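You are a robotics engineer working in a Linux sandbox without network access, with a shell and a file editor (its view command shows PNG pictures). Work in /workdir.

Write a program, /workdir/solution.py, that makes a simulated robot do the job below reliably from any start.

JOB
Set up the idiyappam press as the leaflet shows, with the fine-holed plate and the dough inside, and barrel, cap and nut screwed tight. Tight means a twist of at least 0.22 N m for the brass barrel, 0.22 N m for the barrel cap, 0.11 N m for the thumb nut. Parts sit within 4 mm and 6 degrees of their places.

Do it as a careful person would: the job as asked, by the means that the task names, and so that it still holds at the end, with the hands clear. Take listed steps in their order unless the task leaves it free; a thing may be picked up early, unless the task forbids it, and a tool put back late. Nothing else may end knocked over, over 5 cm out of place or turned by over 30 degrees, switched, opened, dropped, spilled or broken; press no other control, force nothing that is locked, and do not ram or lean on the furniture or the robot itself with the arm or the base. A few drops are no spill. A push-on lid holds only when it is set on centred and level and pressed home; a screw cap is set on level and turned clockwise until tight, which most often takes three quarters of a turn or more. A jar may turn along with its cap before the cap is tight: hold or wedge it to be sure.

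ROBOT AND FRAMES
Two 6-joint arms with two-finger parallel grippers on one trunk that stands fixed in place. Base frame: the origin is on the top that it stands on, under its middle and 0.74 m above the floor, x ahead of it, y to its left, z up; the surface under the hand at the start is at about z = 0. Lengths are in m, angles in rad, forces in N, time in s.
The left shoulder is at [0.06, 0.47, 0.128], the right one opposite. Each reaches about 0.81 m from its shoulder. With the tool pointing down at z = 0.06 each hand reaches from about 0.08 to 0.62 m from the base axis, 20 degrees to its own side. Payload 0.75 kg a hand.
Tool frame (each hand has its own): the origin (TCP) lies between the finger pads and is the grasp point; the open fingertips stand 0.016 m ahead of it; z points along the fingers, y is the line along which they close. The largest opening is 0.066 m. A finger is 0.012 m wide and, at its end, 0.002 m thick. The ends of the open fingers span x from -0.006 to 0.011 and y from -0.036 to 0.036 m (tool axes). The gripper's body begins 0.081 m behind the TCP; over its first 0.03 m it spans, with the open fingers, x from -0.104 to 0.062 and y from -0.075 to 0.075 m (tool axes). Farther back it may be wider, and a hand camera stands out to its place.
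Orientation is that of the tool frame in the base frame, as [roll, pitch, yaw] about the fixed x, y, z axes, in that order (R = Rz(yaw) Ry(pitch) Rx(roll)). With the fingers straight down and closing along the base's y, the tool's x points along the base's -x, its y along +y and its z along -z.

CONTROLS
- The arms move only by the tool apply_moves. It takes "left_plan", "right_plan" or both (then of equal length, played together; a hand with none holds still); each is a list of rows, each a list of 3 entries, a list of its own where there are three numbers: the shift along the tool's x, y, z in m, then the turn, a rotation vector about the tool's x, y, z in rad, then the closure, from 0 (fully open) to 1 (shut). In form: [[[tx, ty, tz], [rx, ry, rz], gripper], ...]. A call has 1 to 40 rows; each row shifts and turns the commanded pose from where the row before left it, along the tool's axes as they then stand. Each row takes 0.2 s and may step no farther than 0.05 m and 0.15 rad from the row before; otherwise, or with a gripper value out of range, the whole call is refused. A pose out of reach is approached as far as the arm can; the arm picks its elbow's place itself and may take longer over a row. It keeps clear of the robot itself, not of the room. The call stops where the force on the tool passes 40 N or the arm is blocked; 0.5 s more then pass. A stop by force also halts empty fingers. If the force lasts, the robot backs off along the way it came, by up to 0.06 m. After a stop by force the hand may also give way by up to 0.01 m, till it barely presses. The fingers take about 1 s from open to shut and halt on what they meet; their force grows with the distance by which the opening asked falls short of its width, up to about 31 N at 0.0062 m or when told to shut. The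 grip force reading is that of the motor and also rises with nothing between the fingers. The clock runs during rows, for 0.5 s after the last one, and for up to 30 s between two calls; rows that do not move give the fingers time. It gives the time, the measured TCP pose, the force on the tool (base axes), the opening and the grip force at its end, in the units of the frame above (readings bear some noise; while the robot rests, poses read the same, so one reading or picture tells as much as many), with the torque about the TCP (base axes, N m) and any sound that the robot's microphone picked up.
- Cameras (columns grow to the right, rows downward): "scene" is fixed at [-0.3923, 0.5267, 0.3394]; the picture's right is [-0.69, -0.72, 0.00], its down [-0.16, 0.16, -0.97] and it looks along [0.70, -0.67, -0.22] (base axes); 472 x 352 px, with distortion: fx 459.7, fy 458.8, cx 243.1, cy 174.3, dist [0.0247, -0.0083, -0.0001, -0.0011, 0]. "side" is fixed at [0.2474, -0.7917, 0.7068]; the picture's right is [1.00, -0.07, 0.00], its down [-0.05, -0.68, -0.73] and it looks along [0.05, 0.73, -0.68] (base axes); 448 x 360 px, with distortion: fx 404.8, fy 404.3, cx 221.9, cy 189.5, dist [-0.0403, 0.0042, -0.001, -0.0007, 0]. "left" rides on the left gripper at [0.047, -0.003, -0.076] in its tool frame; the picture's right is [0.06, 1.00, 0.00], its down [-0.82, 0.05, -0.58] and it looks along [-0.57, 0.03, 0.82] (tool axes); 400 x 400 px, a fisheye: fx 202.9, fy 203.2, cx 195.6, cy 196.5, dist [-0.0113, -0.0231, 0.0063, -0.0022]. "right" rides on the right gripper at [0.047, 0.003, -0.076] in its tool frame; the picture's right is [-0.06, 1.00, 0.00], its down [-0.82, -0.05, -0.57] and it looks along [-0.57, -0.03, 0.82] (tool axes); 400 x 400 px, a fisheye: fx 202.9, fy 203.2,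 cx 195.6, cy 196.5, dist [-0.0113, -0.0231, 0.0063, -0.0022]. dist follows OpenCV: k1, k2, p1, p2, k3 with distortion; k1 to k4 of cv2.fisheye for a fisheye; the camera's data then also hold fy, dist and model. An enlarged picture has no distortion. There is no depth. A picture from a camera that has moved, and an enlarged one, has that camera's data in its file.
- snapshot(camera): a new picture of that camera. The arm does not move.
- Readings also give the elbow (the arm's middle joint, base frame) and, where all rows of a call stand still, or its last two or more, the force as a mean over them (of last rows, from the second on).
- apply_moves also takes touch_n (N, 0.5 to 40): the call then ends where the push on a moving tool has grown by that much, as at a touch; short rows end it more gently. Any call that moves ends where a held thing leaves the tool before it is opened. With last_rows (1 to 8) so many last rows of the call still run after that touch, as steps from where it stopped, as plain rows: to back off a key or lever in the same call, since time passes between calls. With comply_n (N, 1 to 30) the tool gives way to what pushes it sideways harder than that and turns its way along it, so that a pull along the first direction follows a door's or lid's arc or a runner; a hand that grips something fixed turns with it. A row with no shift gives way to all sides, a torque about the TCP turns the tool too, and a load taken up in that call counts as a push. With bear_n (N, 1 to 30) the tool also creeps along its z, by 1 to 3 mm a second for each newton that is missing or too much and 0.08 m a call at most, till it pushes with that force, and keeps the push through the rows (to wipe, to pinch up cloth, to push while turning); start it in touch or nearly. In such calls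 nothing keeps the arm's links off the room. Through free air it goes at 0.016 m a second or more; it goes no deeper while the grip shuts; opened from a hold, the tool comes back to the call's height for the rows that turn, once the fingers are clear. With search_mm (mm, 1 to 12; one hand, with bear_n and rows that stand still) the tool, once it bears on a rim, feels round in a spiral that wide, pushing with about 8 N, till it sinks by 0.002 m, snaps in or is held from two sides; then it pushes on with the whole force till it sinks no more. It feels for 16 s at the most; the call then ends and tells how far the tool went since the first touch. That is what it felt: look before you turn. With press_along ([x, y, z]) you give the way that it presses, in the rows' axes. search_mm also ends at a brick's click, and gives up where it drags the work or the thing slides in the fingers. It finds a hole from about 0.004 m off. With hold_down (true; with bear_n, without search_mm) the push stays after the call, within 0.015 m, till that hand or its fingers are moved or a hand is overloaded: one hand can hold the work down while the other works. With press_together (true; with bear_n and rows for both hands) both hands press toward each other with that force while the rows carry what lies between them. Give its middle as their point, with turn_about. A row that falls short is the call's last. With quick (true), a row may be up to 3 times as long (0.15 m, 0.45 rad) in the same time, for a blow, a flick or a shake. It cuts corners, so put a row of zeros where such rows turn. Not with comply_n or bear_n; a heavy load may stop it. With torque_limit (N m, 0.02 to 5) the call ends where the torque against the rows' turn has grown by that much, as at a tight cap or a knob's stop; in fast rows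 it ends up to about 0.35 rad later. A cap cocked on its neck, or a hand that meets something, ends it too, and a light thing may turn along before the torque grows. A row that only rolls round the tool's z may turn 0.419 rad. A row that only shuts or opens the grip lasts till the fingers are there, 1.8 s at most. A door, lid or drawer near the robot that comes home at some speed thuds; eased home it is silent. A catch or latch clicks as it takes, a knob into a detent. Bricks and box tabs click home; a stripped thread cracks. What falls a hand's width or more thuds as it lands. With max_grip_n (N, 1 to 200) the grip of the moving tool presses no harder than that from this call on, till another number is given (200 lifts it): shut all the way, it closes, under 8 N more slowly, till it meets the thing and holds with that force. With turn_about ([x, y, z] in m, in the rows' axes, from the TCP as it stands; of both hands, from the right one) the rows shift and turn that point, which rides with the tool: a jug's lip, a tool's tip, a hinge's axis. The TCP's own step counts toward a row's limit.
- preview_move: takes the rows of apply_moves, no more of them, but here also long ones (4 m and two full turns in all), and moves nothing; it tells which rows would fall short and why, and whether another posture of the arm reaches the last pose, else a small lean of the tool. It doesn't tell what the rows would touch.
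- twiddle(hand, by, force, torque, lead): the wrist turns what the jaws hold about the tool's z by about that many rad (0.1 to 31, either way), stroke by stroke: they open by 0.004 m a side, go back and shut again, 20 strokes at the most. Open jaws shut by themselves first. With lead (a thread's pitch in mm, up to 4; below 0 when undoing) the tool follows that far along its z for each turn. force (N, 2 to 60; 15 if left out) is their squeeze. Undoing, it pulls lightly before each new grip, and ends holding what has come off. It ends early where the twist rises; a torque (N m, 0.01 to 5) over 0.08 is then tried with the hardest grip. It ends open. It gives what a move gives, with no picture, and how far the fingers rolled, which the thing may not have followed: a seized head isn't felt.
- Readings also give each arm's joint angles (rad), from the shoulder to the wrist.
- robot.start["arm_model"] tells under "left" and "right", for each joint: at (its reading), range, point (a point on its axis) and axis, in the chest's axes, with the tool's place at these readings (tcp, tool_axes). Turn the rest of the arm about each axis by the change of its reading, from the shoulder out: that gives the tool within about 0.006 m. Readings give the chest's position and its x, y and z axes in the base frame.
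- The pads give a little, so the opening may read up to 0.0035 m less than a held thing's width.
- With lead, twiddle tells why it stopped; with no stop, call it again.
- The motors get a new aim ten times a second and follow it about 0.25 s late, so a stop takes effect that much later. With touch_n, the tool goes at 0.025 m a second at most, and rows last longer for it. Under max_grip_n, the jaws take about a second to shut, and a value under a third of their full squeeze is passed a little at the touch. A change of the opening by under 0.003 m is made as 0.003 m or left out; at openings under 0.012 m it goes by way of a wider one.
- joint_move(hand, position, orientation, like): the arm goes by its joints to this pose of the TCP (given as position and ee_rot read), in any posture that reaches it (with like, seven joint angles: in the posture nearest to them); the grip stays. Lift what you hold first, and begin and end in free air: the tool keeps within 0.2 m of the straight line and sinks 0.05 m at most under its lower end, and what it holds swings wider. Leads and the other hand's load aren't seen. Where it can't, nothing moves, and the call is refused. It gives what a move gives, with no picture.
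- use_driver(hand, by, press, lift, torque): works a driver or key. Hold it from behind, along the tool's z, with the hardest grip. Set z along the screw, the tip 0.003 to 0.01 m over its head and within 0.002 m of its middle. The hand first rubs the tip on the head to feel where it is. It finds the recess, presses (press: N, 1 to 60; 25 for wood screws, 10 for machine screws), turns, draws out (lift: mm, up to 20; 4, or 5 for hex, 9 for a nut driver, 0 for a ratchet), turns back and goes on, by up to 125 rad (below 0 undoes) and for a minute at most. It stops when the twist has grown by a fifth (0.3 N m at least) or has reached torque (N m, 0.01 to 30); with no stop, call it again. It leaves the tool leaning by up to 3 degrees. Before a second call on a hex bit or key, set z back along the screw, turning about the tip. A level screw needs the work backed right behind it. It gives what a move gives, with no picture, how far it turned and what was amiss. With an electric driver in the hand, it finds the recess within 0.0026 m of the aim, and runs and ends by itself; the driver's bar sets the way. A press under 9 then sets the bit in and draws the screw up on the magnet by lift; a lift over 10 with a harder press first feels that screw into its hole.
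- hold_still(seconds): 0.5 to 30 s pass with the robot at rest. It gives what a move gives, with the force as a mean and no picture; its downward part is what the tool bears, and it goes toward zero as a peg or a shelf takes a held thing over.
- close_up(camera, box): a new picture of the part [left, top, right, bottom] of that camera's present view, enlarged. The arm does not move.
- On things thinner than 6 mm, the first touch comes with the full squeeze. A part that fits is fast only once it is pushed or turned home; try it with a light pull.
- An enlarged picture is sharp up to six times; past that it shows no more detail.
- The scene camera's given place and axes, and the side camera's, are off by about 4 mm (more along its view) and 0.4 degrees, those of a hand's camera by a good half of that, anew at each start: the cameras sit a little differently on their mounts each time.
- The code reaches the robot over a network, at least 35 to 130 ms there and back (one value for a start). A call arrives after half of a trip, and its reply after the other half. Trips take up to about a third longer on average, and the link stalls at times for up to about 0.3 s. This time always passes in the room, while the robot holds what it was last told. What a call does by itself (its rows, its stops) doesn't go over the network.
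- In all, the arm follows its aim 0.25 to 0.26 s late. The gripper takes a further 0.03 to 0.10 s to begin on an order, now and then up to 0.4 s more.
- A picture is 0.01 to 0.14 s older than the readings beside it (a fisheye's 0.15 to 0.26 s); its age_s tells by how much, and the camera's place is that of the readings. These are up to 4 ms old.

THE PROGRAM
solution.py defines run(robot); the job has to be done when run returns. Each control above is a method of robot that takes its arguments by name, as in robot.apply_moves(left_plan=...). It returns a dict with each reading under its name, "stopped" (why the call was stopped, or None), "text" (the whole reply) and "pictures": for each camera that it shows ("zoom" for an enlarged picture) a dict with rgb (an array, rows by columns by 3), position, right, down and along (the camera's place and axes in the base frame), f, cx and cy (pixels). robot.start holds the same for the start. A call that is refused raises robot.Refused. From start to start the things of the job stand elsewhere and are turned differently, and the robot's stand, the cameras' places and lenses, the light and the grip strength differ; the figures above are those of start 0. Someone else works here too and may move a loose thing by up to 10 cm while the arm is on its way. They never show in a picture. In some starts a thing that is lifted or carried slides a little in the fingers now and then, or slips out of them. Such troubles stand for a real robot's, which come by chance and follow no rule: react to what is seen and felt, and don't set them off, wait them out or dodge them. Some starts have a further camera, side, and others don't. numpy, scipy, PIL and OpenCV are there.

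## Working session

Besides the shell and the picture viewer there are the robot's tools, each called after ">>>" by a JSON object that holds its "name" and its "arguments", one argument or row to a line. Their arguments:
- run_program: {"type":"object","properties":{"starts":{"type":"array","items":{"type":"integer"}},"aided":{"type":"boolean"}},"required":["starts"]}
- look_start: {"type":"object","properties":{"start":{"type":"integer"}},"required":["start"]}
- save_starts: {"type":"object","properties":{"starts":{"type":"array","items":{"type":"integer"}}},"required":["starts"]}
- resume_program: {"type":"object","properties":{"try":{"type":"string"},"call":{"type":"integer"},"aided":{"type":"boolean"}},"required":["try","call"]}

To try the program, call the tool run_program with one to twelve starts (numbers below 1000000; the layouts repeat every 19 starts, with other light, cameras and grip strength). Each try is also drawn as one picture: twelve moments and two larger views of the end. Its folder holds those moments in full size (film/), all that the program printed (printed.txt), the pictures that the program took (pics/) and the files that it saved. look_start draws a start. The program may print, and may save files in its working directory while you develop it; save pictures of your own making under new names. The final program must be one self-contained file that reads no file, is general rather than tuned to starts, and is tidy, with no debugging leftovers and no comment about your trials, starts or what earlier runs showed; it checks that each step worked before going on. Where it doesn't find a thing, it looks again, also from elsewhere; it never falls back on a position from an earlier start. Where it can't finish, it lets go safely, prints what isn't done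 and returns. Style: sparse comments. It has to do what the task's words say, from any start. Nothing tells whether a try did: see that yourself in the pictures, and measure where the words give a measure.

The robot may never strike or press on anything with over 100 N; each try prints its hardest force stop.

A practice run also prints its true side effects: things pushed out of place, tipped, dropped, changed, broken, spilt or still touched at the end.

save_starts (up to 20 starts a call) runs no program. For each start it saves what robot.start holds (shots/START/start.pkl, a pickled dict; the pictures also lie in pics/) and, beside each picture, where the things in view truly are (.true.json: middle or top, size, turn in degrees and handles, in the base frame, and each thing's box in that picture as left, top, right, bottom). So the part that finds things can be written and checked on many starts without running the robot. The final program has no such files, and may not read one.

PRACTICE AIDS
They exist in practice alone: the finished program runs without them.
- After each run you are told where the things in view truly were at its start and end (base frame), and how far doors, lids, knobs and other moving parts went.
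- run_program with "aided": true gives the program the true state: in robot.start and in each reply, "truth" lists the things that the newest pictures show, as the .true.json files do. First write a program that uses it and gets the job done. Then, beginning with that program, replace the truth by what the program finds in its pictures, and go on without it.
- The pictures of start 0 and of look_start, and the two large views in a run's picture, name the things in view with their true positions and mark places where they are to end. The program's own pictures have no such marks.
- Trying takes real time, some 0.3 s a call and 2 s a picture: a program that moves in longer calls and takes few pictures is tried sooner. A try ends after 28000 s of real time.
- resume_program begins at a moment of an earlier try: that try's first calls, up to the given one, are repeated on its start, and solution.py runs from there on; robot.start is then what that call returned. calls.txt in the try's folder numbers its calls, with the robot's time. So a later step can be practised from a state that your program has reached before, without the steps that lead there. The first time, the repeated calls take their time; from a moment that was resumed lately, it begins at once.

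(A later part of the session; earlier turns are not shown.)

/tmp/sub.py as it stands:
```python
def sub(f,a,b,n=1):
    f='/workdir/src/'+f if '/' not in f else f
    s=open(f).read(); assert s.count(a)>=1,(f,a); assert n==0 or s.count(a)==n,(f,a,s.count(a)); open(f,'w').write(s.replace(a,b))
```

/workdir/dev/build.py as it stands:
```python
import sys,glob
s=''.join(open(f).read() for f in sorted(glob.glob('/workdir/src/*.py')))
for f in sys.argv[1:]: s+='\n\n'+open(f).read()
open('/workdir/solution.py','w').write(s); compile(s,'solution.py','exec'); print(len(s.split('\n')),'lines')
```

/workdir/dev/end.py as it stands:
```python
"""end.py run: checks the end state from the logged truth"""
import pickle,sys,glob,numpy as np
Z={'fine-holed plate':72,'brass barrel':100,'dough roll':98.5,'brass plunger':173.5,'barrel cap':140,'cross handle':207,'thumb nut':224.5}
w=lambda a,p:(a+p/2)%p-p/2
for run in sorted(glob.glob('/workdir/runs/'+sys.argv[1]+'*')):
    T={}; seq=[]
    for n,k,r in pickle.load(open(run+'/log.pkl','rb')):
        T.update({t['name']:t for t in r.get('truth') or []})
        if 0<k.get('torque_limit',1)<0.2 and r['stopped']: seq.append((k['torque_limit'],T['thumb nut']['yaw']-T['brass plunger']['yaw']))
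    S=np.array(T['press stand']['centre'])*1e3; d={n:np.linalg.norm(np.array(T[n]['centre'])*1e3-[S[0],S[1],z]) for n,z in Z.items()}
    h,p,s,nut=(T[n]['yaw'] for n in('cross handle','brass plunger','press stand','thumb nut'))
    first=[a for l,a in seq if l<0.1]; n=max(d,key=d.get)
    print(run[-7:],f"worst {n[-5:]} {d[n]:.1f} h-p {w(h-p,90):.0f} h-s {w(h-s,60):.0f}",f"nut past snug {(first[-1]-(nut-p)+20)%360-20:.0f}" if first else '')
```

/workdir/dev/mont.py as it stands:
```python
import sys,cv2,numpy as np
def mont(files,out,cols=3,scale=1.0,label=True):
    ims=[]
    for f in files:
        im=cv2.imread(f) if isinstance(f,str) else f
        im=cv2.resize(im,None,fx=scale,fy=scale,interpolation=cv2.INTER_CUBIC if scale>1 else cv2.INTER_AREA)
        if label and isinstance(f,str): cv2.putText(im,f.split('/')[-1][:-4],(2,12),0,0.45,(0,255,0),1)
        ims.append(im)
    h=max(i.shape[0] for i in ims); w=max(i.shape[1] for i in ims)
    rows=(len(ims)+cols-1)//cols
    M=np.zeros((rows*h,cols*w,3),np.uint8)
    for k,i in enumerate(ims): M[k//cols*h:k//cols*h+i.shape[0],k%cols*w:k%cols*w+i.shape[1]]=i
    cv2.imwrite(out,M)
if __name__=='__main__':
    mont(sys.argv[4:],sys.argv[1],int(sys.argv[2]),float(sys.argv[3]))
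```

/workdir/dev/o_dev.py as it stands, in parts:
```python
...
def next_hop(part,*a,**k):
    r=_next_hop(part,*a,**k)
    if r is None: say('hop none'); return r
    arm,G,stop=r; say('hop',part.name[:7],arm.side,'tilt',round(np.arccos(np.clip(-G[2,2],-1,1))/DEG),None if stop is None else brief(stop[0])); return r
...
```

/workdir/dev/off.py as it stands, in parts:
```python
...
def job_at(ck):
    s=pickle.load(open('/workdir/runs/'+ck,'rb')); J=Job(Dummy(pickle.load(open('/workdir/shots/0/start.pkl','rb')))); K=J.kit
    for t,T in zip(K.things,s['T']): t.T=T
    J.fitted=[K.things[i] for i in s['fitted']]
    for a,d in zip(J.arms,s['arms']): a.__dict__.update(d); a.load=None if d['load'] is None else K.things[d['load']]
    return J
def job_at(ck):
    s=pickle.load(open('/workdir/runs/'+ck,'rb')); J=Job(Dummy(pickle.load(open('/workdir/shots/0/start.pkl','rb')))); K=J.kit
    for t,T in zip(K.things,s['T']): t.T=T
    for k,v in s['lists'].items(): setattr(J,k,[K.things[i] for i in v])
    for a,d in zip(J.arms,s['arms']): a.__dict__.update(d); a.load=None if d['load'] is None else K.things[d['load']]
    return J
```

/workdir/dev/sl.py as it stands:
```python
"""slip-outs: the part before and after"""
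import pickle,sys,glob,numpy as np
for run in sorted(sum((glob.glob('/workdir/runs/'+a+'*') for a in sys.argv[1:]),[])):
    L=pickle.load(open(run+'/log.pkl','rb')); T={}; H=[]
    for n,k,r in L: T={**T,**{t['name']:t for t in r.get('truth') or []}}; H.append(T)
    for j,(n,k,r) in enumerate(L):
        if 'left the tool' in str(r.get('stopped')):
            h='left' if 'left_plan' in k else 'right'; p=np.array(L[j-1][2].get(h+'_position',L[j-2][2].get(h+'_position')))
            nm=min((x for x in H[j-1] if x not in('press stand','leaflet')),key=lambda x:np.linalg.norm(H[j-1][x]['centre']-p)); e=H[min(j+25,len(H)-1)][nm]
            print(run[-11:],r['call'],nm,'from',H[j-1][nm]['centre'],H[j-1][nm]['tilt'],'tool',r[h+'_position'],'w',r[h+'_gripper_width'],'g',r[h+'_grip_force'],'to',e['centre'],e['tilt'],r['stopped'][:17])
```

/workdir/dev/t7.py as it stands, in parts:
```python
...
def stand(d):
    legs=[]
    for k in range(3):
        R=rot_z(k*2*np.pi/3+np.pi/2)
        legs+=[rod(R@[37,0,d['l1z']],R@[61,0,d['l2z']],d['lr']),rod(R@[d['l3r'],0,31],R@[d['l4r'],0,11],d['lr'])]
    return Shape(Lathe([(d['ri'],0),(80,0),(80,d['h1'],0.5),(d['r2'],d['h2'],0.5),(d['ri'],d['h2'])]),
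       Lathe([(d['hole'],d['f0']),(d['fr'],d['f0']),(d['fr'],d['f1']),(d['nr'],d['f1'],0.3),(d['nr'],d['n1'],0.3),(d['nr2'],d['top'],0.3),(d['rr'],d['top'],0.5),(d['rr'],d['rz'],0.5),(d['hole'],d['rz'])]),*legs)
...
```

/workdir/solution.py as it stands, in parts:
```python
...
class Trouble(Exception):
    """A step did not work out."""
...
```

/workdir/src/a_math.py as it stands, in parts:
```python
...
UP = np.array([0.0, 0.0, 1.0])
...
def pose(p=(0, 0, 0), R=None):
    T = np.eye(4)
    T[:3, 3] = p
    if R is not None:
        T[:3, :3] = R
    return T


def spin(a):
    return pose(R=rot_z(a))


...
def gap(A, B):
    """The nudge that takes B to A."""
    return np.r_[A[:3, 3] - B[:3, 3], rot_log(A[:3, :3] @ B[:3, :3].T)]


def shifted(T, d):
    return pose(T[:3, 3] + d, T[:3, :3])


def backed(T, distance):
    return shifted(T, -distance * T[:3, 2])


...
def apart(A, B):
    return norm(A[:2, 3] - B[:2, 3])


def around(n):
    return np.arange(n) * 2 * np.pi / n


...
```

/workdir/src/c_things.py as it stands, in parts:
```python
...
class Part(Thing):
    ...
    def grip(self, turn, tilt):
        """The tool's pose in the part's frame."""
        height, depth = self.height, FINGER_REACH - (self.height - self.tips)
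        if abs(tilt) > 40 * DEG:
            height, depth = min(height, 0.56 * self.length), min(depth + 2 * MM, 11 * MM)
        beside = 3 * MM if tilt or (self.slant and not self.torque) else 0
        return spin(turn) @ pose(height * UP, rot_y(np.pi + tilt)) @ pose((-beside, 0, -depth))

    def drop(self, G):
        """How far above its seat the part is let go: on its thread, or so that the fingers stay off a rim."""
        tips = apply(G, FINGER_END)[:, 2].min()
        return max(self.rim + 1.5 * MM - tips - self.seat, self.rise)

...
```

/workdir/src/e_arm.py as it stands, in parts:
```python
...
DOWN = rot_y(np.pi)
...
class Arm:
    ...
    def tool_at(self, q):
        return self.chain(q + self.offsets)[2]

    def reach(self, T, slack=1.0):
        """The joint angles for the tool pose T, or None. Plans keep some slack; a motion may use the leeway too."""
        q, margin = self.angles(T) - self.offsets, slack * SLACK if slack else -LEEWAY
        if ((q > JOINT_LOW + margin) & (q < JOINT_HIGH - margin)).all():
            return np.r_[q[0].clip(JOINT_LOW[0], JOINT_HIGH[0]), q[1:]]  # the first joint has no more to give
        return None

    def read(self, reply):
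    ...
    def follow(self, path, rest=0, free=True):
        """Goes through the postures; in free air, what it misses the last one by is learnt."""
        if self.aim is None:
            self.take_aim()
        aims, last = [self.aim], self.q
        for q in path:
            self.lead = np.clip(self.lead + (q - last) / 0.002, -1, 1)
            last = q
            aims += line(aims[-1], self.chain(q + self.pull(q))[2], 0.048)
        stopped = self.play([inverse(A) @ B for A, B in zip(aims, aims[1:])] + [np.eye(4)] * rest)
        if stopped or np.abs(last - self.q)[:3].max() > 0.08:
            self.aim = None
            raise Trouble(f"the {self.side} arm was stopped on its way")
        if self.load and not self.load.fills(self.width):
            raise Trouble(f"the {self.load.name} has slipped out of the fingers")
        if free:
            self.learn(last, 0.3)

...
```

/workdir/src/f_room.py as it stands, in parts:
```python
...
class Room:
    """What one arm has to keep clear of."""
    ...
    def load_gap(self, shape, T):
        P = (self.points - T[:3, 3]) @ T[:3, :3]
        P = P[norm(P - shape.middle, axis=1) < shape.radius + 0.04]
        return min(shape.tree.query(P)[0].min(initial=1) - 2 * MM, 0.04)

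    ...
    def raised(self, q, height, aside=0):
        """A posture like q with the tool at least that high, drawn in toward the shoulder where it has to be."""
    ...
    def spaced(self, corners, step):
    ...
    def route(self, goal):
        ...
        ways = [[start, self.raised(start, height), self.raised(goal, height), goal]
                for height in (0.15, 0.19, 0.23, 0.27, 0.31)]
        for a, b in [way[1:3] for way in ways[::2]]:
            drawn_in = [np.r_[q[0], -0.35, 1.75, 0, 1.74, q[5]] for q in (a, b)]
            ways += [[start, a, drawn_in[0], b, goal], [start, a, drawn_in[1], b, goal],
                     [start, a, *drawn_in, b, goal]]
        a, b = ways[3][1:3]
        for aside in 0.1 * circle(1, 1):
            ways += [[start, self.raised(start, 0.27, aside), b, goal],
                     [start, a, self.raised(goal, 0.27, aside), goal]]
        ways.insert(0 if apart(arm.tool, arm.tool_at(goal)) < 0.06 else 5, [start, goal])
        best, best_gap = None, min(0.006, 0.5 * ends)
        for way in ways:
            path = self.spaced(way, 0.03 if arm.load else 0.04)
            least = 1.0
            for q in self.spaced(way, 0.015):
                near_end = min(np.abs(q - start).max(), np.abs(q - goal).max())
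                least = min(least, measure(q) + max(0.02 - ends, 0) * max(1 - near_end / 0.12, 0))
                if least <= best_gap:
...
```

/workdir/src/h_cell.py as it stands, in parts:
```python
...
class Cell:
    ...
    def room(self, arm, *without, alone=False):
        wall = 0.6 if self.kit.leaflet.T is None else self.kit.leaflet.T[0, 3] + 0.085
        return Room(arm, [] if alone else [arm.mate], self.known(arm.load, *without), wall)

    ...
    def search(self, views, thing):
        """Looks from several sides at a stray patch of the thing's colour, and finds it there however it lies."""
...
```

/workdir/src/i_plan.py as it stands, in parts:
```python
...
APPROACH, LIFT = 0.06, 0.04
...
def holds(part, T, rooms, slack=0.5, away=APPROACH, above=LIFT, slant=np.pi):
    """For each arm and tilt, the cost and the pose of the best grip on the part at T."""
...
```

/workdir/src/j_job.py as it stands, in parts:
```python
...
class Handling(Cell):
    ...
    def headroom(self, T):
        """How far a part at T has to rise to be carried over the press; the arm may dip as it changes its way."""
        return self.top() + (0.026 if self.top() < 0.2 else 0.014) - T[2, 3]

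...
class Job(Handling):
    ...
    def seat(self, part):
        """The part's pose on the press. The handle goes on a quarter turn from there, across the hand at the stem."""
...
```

```bash
cd /workdir; python3 dev/end.py 084; python3 dev/lg.py 084 | grep "^#\|X@\|!@\|missing" | sed 's/5\.2 //g; s/; the commanded pose is now the measured one//g; s/W@[0-9]*([^)]*) //g' | cut -c1-210
```

```text
tart118 worst  roll 1.5 h-p -1 h-s 0 nut past snug 78
tart119 worst  roll 1.1 h-p 1 h-s 0 nut past snug 78
tart120 worst  roll 2.1 h-p 3 h-s 0 nut past snug 78
tart121 worst  roll 1.5 h-p 2 h-s -1 nut past snug 74
tart122 worst  roll 2.1 h-p 3 h-s 0 nut past snug 70
tart123 worst  roll 1.1 h-p -1 h-s 1 nut past snug 79
tart124 worst  roll 1.5 h-p 3 h-s 0 nut past snug 81
tart134 worst  roll 2.3 h-p 1 h-s 0 nut past snug 70
tart136 worst unger 1.5 h-p -3 h-s 1 nut past snug 88
tart144 worst  roll 1.5 h-p -2 h-s -1 nut past snug 84
tart147 worst  roll 1.1 h-p -1 h-s -1 nut past snug 83
tart151 worst  roll 1.5 h-p -2 h-s -1 nut past snug 75
# 084_start118
 448 nut:: r30 X@450<there is no clear way for the right arm> RECOVER@450 
# 084_start119
 61 fine: l0 !@95<stopped in row 5 (left hand): the held thing left the tool> X@95<the left arm was stopped on its way> RECOVER@95 h1 h61 
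 473 hand: r0 [340 -10 0]L0 lowq@480(hand 0.25) X@480<the handle is not where it was> RECOVER@480 
# 084_start120
# 084_start121
# 084_start122
 307 cap:: r15 [390 20 0]L0 lowq@310(cap  0.10) X@310<the cap is not where it was> RECOVER@310 
# 084_start123
 288 cap:: r0 [300 -20 0]L0 lowq@291(cap  0.07) X@291<the cap is not where it was> RECOVER@291 lowq@319(cap  0.46) 
# 084_start124
# 084_start134
 252 cap:: r0 [210 -40 0]L0 l0 !@284<stopped in row 4 (left hand): the held thing left the tool> X@284<the left arm was stopped on its way> RECOVER@284 lowq@317(cap  0.44) missing:-5] 
# 084_start136
 61 fine: lowq@64(stan 0.07) X@64<the stand is not where it was> RECOVER@64 h0 h61 
# 084_start144
 90 barr: l105 [220 176 34]L97 !@99<stopped in row 5 (left hand): the held thing left the tool> X@99<the left arm was stopped on its way> RECOVER@99 
# 084_start147
 428 hand: r30 [410 60 0]L0 !@439<stopped in row 5 (right hand): the held thing left the tool> X@439<the right arm was stopped on its way> RECOVER@439 
# 084_start151
 62 fine: l0 [270 30 0]L0 r0 lowq@123(stan 0.13) X@123<the stand is not where it was> RECOVER@123 h61 
```

```bash
cd /workdir; python3 dev/lg.py 084_start118 448 500 | cut -c1-130 | grep -v "find_press\|take_stock" | head -32; grep -h "take_stock stand" runs/084_start134/log.txt | cut -c150-330; cat > /tmp/t11.py <<'EOF'
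exec(open('/workdir/dev/off.py').read())
J=job_at('084_start118/ck_450.pkl'); K=J.kit; part=K.nut; arm=J.arms[1]
rooms=J.rooms(part); T=shifted(J.seat(part),(part.drop(part.grip(0,0))+0.003)*UP)
goals=holds(part,T,rooms,0.3,part.away,J.headroom(T)+0.006,part.slant)
a,G,stop=next_hop(part,{k:c for k,(c,_) in goals.items()},rooms,APPROACH)
q=a.reach(backed(part.T@G,APPROACH),0); R=J.room(a)
print(a.side,a.q.round(2),q.round(2),R.gap(a.q,a.width),R.gap(q,a.width),(part.T@G)[:3,2])
for h in(0.15,0.19,0.23,0.27,0.31):
    b=R.raised(q,h); print(h,a.tool_at(b)[:3,3].round(3),[round(R.gap(p,a.width)*1e3) for p in R.spaced([b,q],0.015)])
EOF
python3 /tmp/t11.py
```

```text
# 084_start118
448 660 fit handle q0.79 d [-0.5 -0.7 -1.3 -0.5 -0.5 -0.2] at [230.5 32.7 199.2] L0.7 err [-4.5 1.7 0.2]
448 660 -> is_seated True
448 660 -> mount true [0.235, 0.031, 0.207] yaw -150.0 tilt 0
448 660 == mount nut: ck_448
448 660 mount nut
448 660 place_stand
448 660 hop nut right tilt 30 None
448 660 pick right nut [3 -1 20]L150
450 669 x there is no clear way for the right arm
450 669 x there is no clear way for the right arm
450 669 == recover: ck_450
450 669 recover nut
450 669 free_hands
469 706 search (.,.,.,.) nut
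477 725 spot [0.08 -0.07 0.01] views 4
477 725 == viewed from 469: ck_477
477 725 fit nut q0.68 d [-0. 0. 0. 0.3 0.3 -0. ] at [81.7 -70.7 1.5] L0.6 err [-3.8 -1.6 0.2]
477 725 fit nut q0.68 d [-0. -0. -0. -0.2 0. -0. ] at [81.7 -70.7 1.5] L0.6 err [-3.2 -2.1 0.2]
477 725 fit nut q0.68 d [0. 0. -0. 0. -0. -0.] at [81.7 -70.7 1.5] L0.6 err [-3. -1.4 0.2]
477 725 fit nut q0.69 d [-0. 0. -0. -0. -0. -0.] at [81.7 -70.7 1.5] L0.6 err [-2.9 -1.6 0.2]
477 725 -> search nut [-3 -2 0] [82 -71 1]L1 true [0.085, -0.069, 0.01] yaw 110.0 tilt 0
479 743 look_round left handle
480 743 -> look_round True
480 743 == mount nut: ck_480
480 743 mount nut
480 743 place_stand
480 743 hop nut right tilt 30 None
480 743 pick right nut [3 -1 20]L150
484 757 fit nut q0.68 d [-0.4 0.5 -0.8 0.2 0.4 -0.6] at [81.3 -70.2 0.6] L0.2 err [-3.3 -1.2 -0.7]
486 759 fit nut q0.71 d [-0.1 -0.2 -0. 0. 0. -0. ] at [81.3 -70.5 0.6] L0.2 err [-3.3 -1.4 -0.7]
488 761 fit nut q0.68 d [0.3 0. 0.2 0. -0.1 0.1] at [81.6 -70.4 0.8] L0.2 err [-3. -1.4 -0.5]
right [-0.16 -0.4   1.89  0.06  1.65 -0.06] [ 1.15  0.3   1.8   0.61  1.22 -1.96] 0.04 0.011966231092902574 [-0.49  0.09 -0.87]
0.15 [ 0.12 -0.07  0.15] [0, 0, 0, 0, 2, 12]
0.19 [ 0.12 -0.07  0.19] [12, 1, 0, 0, 0, 0, 1, 12]
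0.23 [ 0.12 -0.07  0.23] [20, 10, 7, 5, 0, 0, 0, 0, 0, 1, 12]
0.27 [ 0.12 -0.07  0.27] [40, 40, 29, 15, 5, 0, 0, 0, 0, 0, 0, 0, 1, 12]
0.31 [ 0.12 -0.07  0.31] [40, 40, 40, 40, 40, 27, 13, 0, 0, 0, 0, 0, 0, 0, 0, 0, 12]
```

```bash
cd /workdir; cp src/f_room.py /tmp/f_room_old.py; cat > /tmp/e8.py <<'EOF'
exec(open('/tmp/sub.py').read())
sub('f_room.py','''            ways += [[start, self.raised(start, 0.27, aside), b, goal],
                     [start, a, self.raised(goal, 0.27, aside), goal]]
''','''            out, back = ([self.raised(q, 0, aside / 2), self.raised(q, 0.27, aside)] for q in (start, goal))
            ways += [[start, out[1], b, goal], [start, a, back[1], goal],
                     [start, *out, b, goal], [start, a, *back[::-1], goal]]
''')
EOF
python3 /tmp/e8.py; cat > /tmp/t12.py <<'EOF'
exec(open('/workdir/dev/off.py').read())
new=Room.route; ns=dict(globals()); exec(open('/tmp/f_room_old.py').read(),ns); old=ns['Room'].route
def ok(fn,R,q):
    try: fn(R,q); return 1
    except Trouble: return 0
rng=np.random.default_rng(int(sys.argv[1])); t0=time.time(); res=[]
J=job_at('084_start118/ck_450.pkl'); K=J.kit
first=True
while time.time()-t0<float(sys.argv[2]):
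    part=K.nut
    if not first:
        part.T=pose((rng.uniform(0,0.2),rng.uniform(-0.4,0.1),0))
        if J.room(J.arms[0],part,alone=True).load_gap(part.shape,part.T)<0.005 or apart(part.T,K.stand.T)<0.1: continue
    first=False
    rooms=J.rooms(part); T=shifted(J.seat(part),(part.drop(part.grip(0,0))+0.003)*UP)
    goals=holds(part,T,rooms,0.3,part.away,J.headroom(T)+0.006,part.slant)
    hop=next_hop(part,{k:c for k,(c,_) in goals.items()},rooms,APPROACH)
    if hop is None: res.append('n'); continue
    a,G,stop=hop
    for b in J.arms: b.q=b.reach(pose((0.3,-0.5*b.sign,0.25),DOWN)); b.tool=b.tool_at(b.q); b.width=part.opening
    q=a.reach(backed(part.T@G,APPROACH),0); R=J.room(a)
    r=f'{ok(old,R,q)}{ok(new,R,q)}'; res.append(r)
    if r!='11': print(r,part.T[:2,3].round(3),a.side)
import collections; print(collections.Counter(res))
EOF
(python3 /tmp/t12.py 0 200 > /tmp/o0.txt 2>&1 &  python3 /tmp/t12.py 1 200 > /tmp/o1.txt 2>&1; wait); cat /tmp/o0.txt /tmp/o1.txt
```

```text
01 [ 0.13 -0.08] right
01 [ 0.14 -0.07] right
01 [ 0.09 -0.  ] right
01 [ 0.11 -0.01] right
Counter({'11': 62, 'n': 4, '01': 4})
01 [ 0.1  -0.02] right
Counter({'11': 47, 'n': 6, '01': 1})
```

```bash
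cd /workdir; cat > /tmp/t13.py <<'EOF'
exec(open('/workdir/dev/off.py').read())
import re
for run in sys.argv[1:]:
  txt=open(f'/workdir/runs/{run}/log.txt').read()
  for name in ('nut','cap','dough'):
    n=re.search(rf'== mount {name}: ck_(\d+)',txt).group(1)
    J=job_at(f'{run}/ck_{n}.pkl'); K=J.kit; part=getattr(K,name); rooms=J.rooms(part); S=K.stand.T
    for ri,rest in enumerate(part.rests):
        out=f'{run[4:]} {name} rest{ri} '
        for r in ((0.02,0.035,0.046) if name=='nut' else (0.015,0.032) if name=='cap' else (0.035,)):
            out+=f' r{r*1e3:.0f}:'
            for a in around(12):
                part.T=S@spin(a)@pose((r,0,0))@spin(0.7)@rest
                if rooms[0].load_gap(part.shape,part.T)<-0.001: out+='#'; continue
                h=holds(part,part.T,rooms); out+=str(min(len(h),9)) if h else '.'
        print(out,flush=True)
EOF
(python3 /tmp/t13.py 084_start118 084_start124 > /tmp/o0.txt 2>&1 &  python3 /tmp/t13.py 084_start120 084_start147 > /tmp/o1.txt 2>&1; wait); cat /tmp/o0.txt /tmp/o1.txt; python3 /tmp/sl.py | tail -32 | cut -c1-120
```

```text
start118 nut rest0  r20:............ r35:............ r46:............
start118 nut rest1  r20:............ r35:............ r46:............
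start118 nut rest2  r20:............ r35:............ r46:............
start118 cap rest0  r15:............ r32:............
start118 cap rest1  r15:............ r32:............
start118 cap rest2  r15:............ r32:............
start118 dough rest0  r35:.112.....123
start118 dough rest1  r35:..........1.
start124 nut rest0  r20:............ r35:............ r46:............
start124 nut rest1  r20:............ r35:............ r46:............
start124 nut rest2  r20:............ r35:............ r46:............
start124 cap rest0  r15:............ r32:............
start124 cap rest1  r15:............ r32:............
start124 cap rest2  r15:............ r32:............
start124 dough rest0  r35:11.....311.1
start124 dough rest1  r35:......1...1.
start120 nut rest0  r20:............ r35:............ r46:............
start120 nut rest1  r20:............ r35:............ r46:............
start120 nut rest2  r20:............ r35:............ r46:............
start120 cap rest0  r15:............ r32:............
start120 cap rest1  r15:............ r32:............
start120 cap rest2  r15:............ r32:............
start120 dough rest0  r35:1.....1311.1
start120 dough rest1  r35:..........1.
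start147 nut rest0  r20:............ r35:............ r46:............
start147 nut rest1  r20:............ r35:............ r46:............
start147 nut rest2  r20:............ r35:............ r46:............
start147 cap rest0  r15:............ r32:............
start147 cap rest1  r15:............ r32:............
start147 cap rest2  r15:............ r32:............
start147 dough rest0  r35:11....131.13
start147 dough rest1  r35:..........1.
042_start18 fine-holed: at r11 z120 -> r343 z26 t0
042_start5 fine-holed: at r11 z116 -> r290 z26 t0 | fine-holed: at r12 z111 -> r287 z26 t0 | fine-holed: at r12 z113 -> 
048_start40 nut: at r185 z271 -> r219 z10 t0
048_start44 fine-holed: at r137 z148 -> r122 z15 t31
048_start49 nut: at r176 z60 -> r215 z10 t180
048_start50 barrel: at r197 z147 -> r125 z29 t97
048_start54 barrel: at r39 z129 -> r0 z100 t0
048_start55 fine-holed: at r251 z149 -> r252 z26 t0 | cap: at r456 z63 -> r467 z12 t0
069_start27 barrel: at r170 z149 -> r187 z29 t97
069_start33 barrel: at r529 z67 -> r533 z29 t97 | dough: at r159 z190 -> r126 z19 t90 | nut: at r371 z63 -> r392 z10 t18
069_start39 barrel: at r353 z163 -> r464 z29 t97 | cap: at r487 z159 -> r514 z12 t0
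069_start48 plunger: at r153 z193 -> r147 z12 t100
076_start35 fine-holed: at r302 z78 -> r306 z26 t0
076_start57 fine-holed: at r18 z158 -> r30 z4 t0
076_start64 fine-holed: at r129 z146 -> r106 z4 t0
076_start71 handle: at r425 z148 -> r396 z8 t180
076_start80 handle: at r279 z58 -> r274 z8 t0
```

```bash
cd /workdir; python3 dev/build.py; python3 -m pyflakes solution.py 2>&1 | head; awk 'length>120{print FILENAME": "FNR": "length}' src/*.py; python3 - <<'EOF'
import ast,re,collections
s=open('/workdir/solution.py').read(); t=ast.parse(s)
names=set()
for n in ast.walk(t):
    if isinstance(n,(ast.FunctionDef,ast.ClassDef)): names.add(n.name)
    if isinstance(n,ast.Name) and isinstance(n.ctx,ast.Store): names.add(n.id)
    if isinstance(n,ast.Attribute) and isinstance(n.ctx,ast.Store): names.add(n.attr)
c=collections.Counter(re.findall(r'\w+',s))
print([n for n in names if c[n]<2])
for f in ast.walk(t):
    if isinstance(f,ast.FunctionDef):
        loads={n.id for n in ast.walk(f) if isinstance(n,ast.Name) and isinstance(n.ctx,ast.Load)}
        st={n.id for n in ast.walk(f) if isinstance(n,ast.Name) and isinstance(n.ctx,ast.Store)}|{a.arg for a in f.args.args}
        u=st-loads-{'_','self'}
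        if u: print(f.name,u)
print(len(re.findall(r'#(?! -)',s)),'comments',s.count('"""')//2,'docstrings')
EOF
grep -n "#" solution.py | grep -v "# ---" | cut -c1-170; sed -n 60,148p src/b_shapes.py
```

```text
2107 lines
python3.13: No module named pyflakes
[]
edges {'eye'}
surface {'step'}
edges {'eye'}
hit {'V'}
11 comments 114 docstrings
377:        self.dough.least_fit = 0.6  # its outline is much like the barrel's bore
378:        self.nut.least_fit = 0.46  # its side mirrors what is round it
399:# Convex pieces of the finger on the +y side, y counted from its pad.
536:            prior = root @ root.T * max(weights.sum() / 10, 1)  # the edge points' errors go together
628:            return np.r_[q[0].clip(JOINT_LOW[0], JOINT_HIGH[0]), q[1:]]  # the first joint has no more to give
798:COLUMN, COLUMN_RADIUS = np.arange(-0.1, 0.03, 0.02)[:, None] * UP, 0.085  # under a shoulder; its hand is kept off
1065:        agility = random.choice([0, 0.5], (count, 1))  # half of them keep their turn, so that no way of lying is lost
1390:TILTS = np.r_[np.arange(-165, 181, 15), 40, 130, -140] * DEG  # the last three just allow a low part to be turned over
1526:DOUBT = 0.08  # how much better a fit has to be where the part is not expected
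1688:SQUARE_TOP = 0.014  # above the handle's seat
1689:FEELING = ((0.0065, 95, 15), (0.0015, 19, 9))  # the handle's height, and its turn forth and back in degrees
                    first = np.where((disc > 0) & (t > 0) & (s >= 0) & (s <= 1), np.minimum(first, t), first)
        return first


class Block:
    """A box between two corners, with an optional square hole along z."""

    def __init__(self, low, high, hole=0.0):
        self.low, self.high, self.hole = np.array(low) * MM, np.array(high) * MM, hole * MM

    def surface(self, step):
        ticks = [np.linspace(a, b, int((b - a) / step) + 2) for a, b in zip(self.low, self.high)]
        return np.stack(np.meshgrid(*ticks), -1).reshape(-1, 3)

    def edges(self, eye, step):
        out = []
        boxes = [(self.low, self.high, 1, step)]
        if self.hole:
            h = self.hole / 2
            boxes.append((np.array([-h, -h, self.low[2]]), np.array([h, h, self.high[2]]), -1, step / 2))
        for low, high, side, ds in boxes:
            for axis in range(3):
                for signs in itertools.product((-1, 1), repeat=2):
                    n = np.insert(np.array(signs, float), axis, 0)
                    a, b = np.where(n > 0, high, low), np.where(n < 0, low, high)
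                    out.append(segment(a, b, unit(n * [side, side, 1]), ds))
        return out

    def hit(self, O, V):
        V = np.where(np.abs(V) < 1e-9, 1e-9, V)
        a, b = (self.low - O) / V, (self.high - O) / V
        enter, leave = np.maximum(np.minimum(a, b).max(1), 0), np.maximum(a, b).min(1)
        ok = leave > enter
        if self.hole:
            ends = [np.abs((O + t[:, None] * V)[:, :2]).max(1) < self.hole / 2 for t in (enter, leave)]
            ok &= ~(ends[0] & ends[1])
        return np.where(ok, enter, np.inf)


class Wire:
    """Bare edges from corner to corner."""

    def __init__(self, corners):
        self.corners = np.array(corners) * MM

    def surface(self, step):
        return self.corners

    def edges(self, eye, step):
        return [segment(a, b, UP, step) for a, b in zip(self.corners, self.corners[1:])]

    def hit(self, O, V):
        return np.full(len(O), np.inf)


def rod(a, b, radius):
    a, b = np.array(a, float), np.array(b, float)
    length = norm(b - a)
    return Lathe([(0, 0), (radius, 0, 0), (radius, length, 0), (0, length)]), pose(a * MM, swing(UP, unit(b - a)))


class Shape:
    """Solids, each alone or paired with its pose in the shape's frame."""

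    def __init__(self, *solids, grain=9):
        self.solids = [s if isinstance(s, tuple) else (s, np.eye(4)) for s in solids]
        self.pieces = [apply(T, solid.surface(grain * MM)) for solid, T in self.solids]
        self.points = np.concatenate(self.pieces)
        self.middle = (self.points.min(0) + self.points.max(0)) / 2
        self.radius = norm(self.points - self.middle, axis=1).max() + 2 * MM
        self.tree = KDTree(self.points)

    def edges(self, eye, step):
        """Points, tangents, outward normals and weights of the creases and outlines."""
        parts = []
        for solid, T in self.solids:
            R = T[:3, :3].T
            parts += [(apply(T, p), t @ R, n @ R, w) for p, t, n, w in solid.edges(apply(inverse(T), eye), step)]
        return [np.concatenate(column) for column in zip(*parts)]

    def hit(self, T, O, V):
        """The first hit along each ray, with the shape standing at T."""
        O, V = np.broadcast_to(apply(inverse(T), O), V.shape), V @ T[:3, :3]
        first = np.full(len(V), np.inf)
        near = norm(np.cross(self.middle - O, unit(V)), axis=1) < self.radius
        if near.any():
            first[near] = np.min([solid.hit(apply(inverse(S), O[near]), V[near] @ inverse(S)[:3, :3].T)
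                                  for solid, S in self.solids], axis=0)
        return first
```

```bash
cd /workdir; cat > /tmp/e9.py <<'EOF'
exec(open('/tmp/sub.py').read())
sub('e_arm.py','''raise Trouble(f"the {self.side} arm was stopped on its way")''','''raise Trouble(f"the {self.side} arm fell short ({self.reply['stopped'] or 'no reason given'})")''')
EOF
python3 /tmp/e9.py; python3 dev/build.py; python3 -c "import ast;ast.parse(open('/workdir/solution.py').read())"; tail -5 solution.py; cp -r src /tmp/src_bak10
```

```text
2107 lines

def run(robot):
    job = Job(robot)
    job.work()
    print("Not done: " + ", ".join(part.name for part in job.to_do) + "." if job.to_do else "The press is set up.")
```

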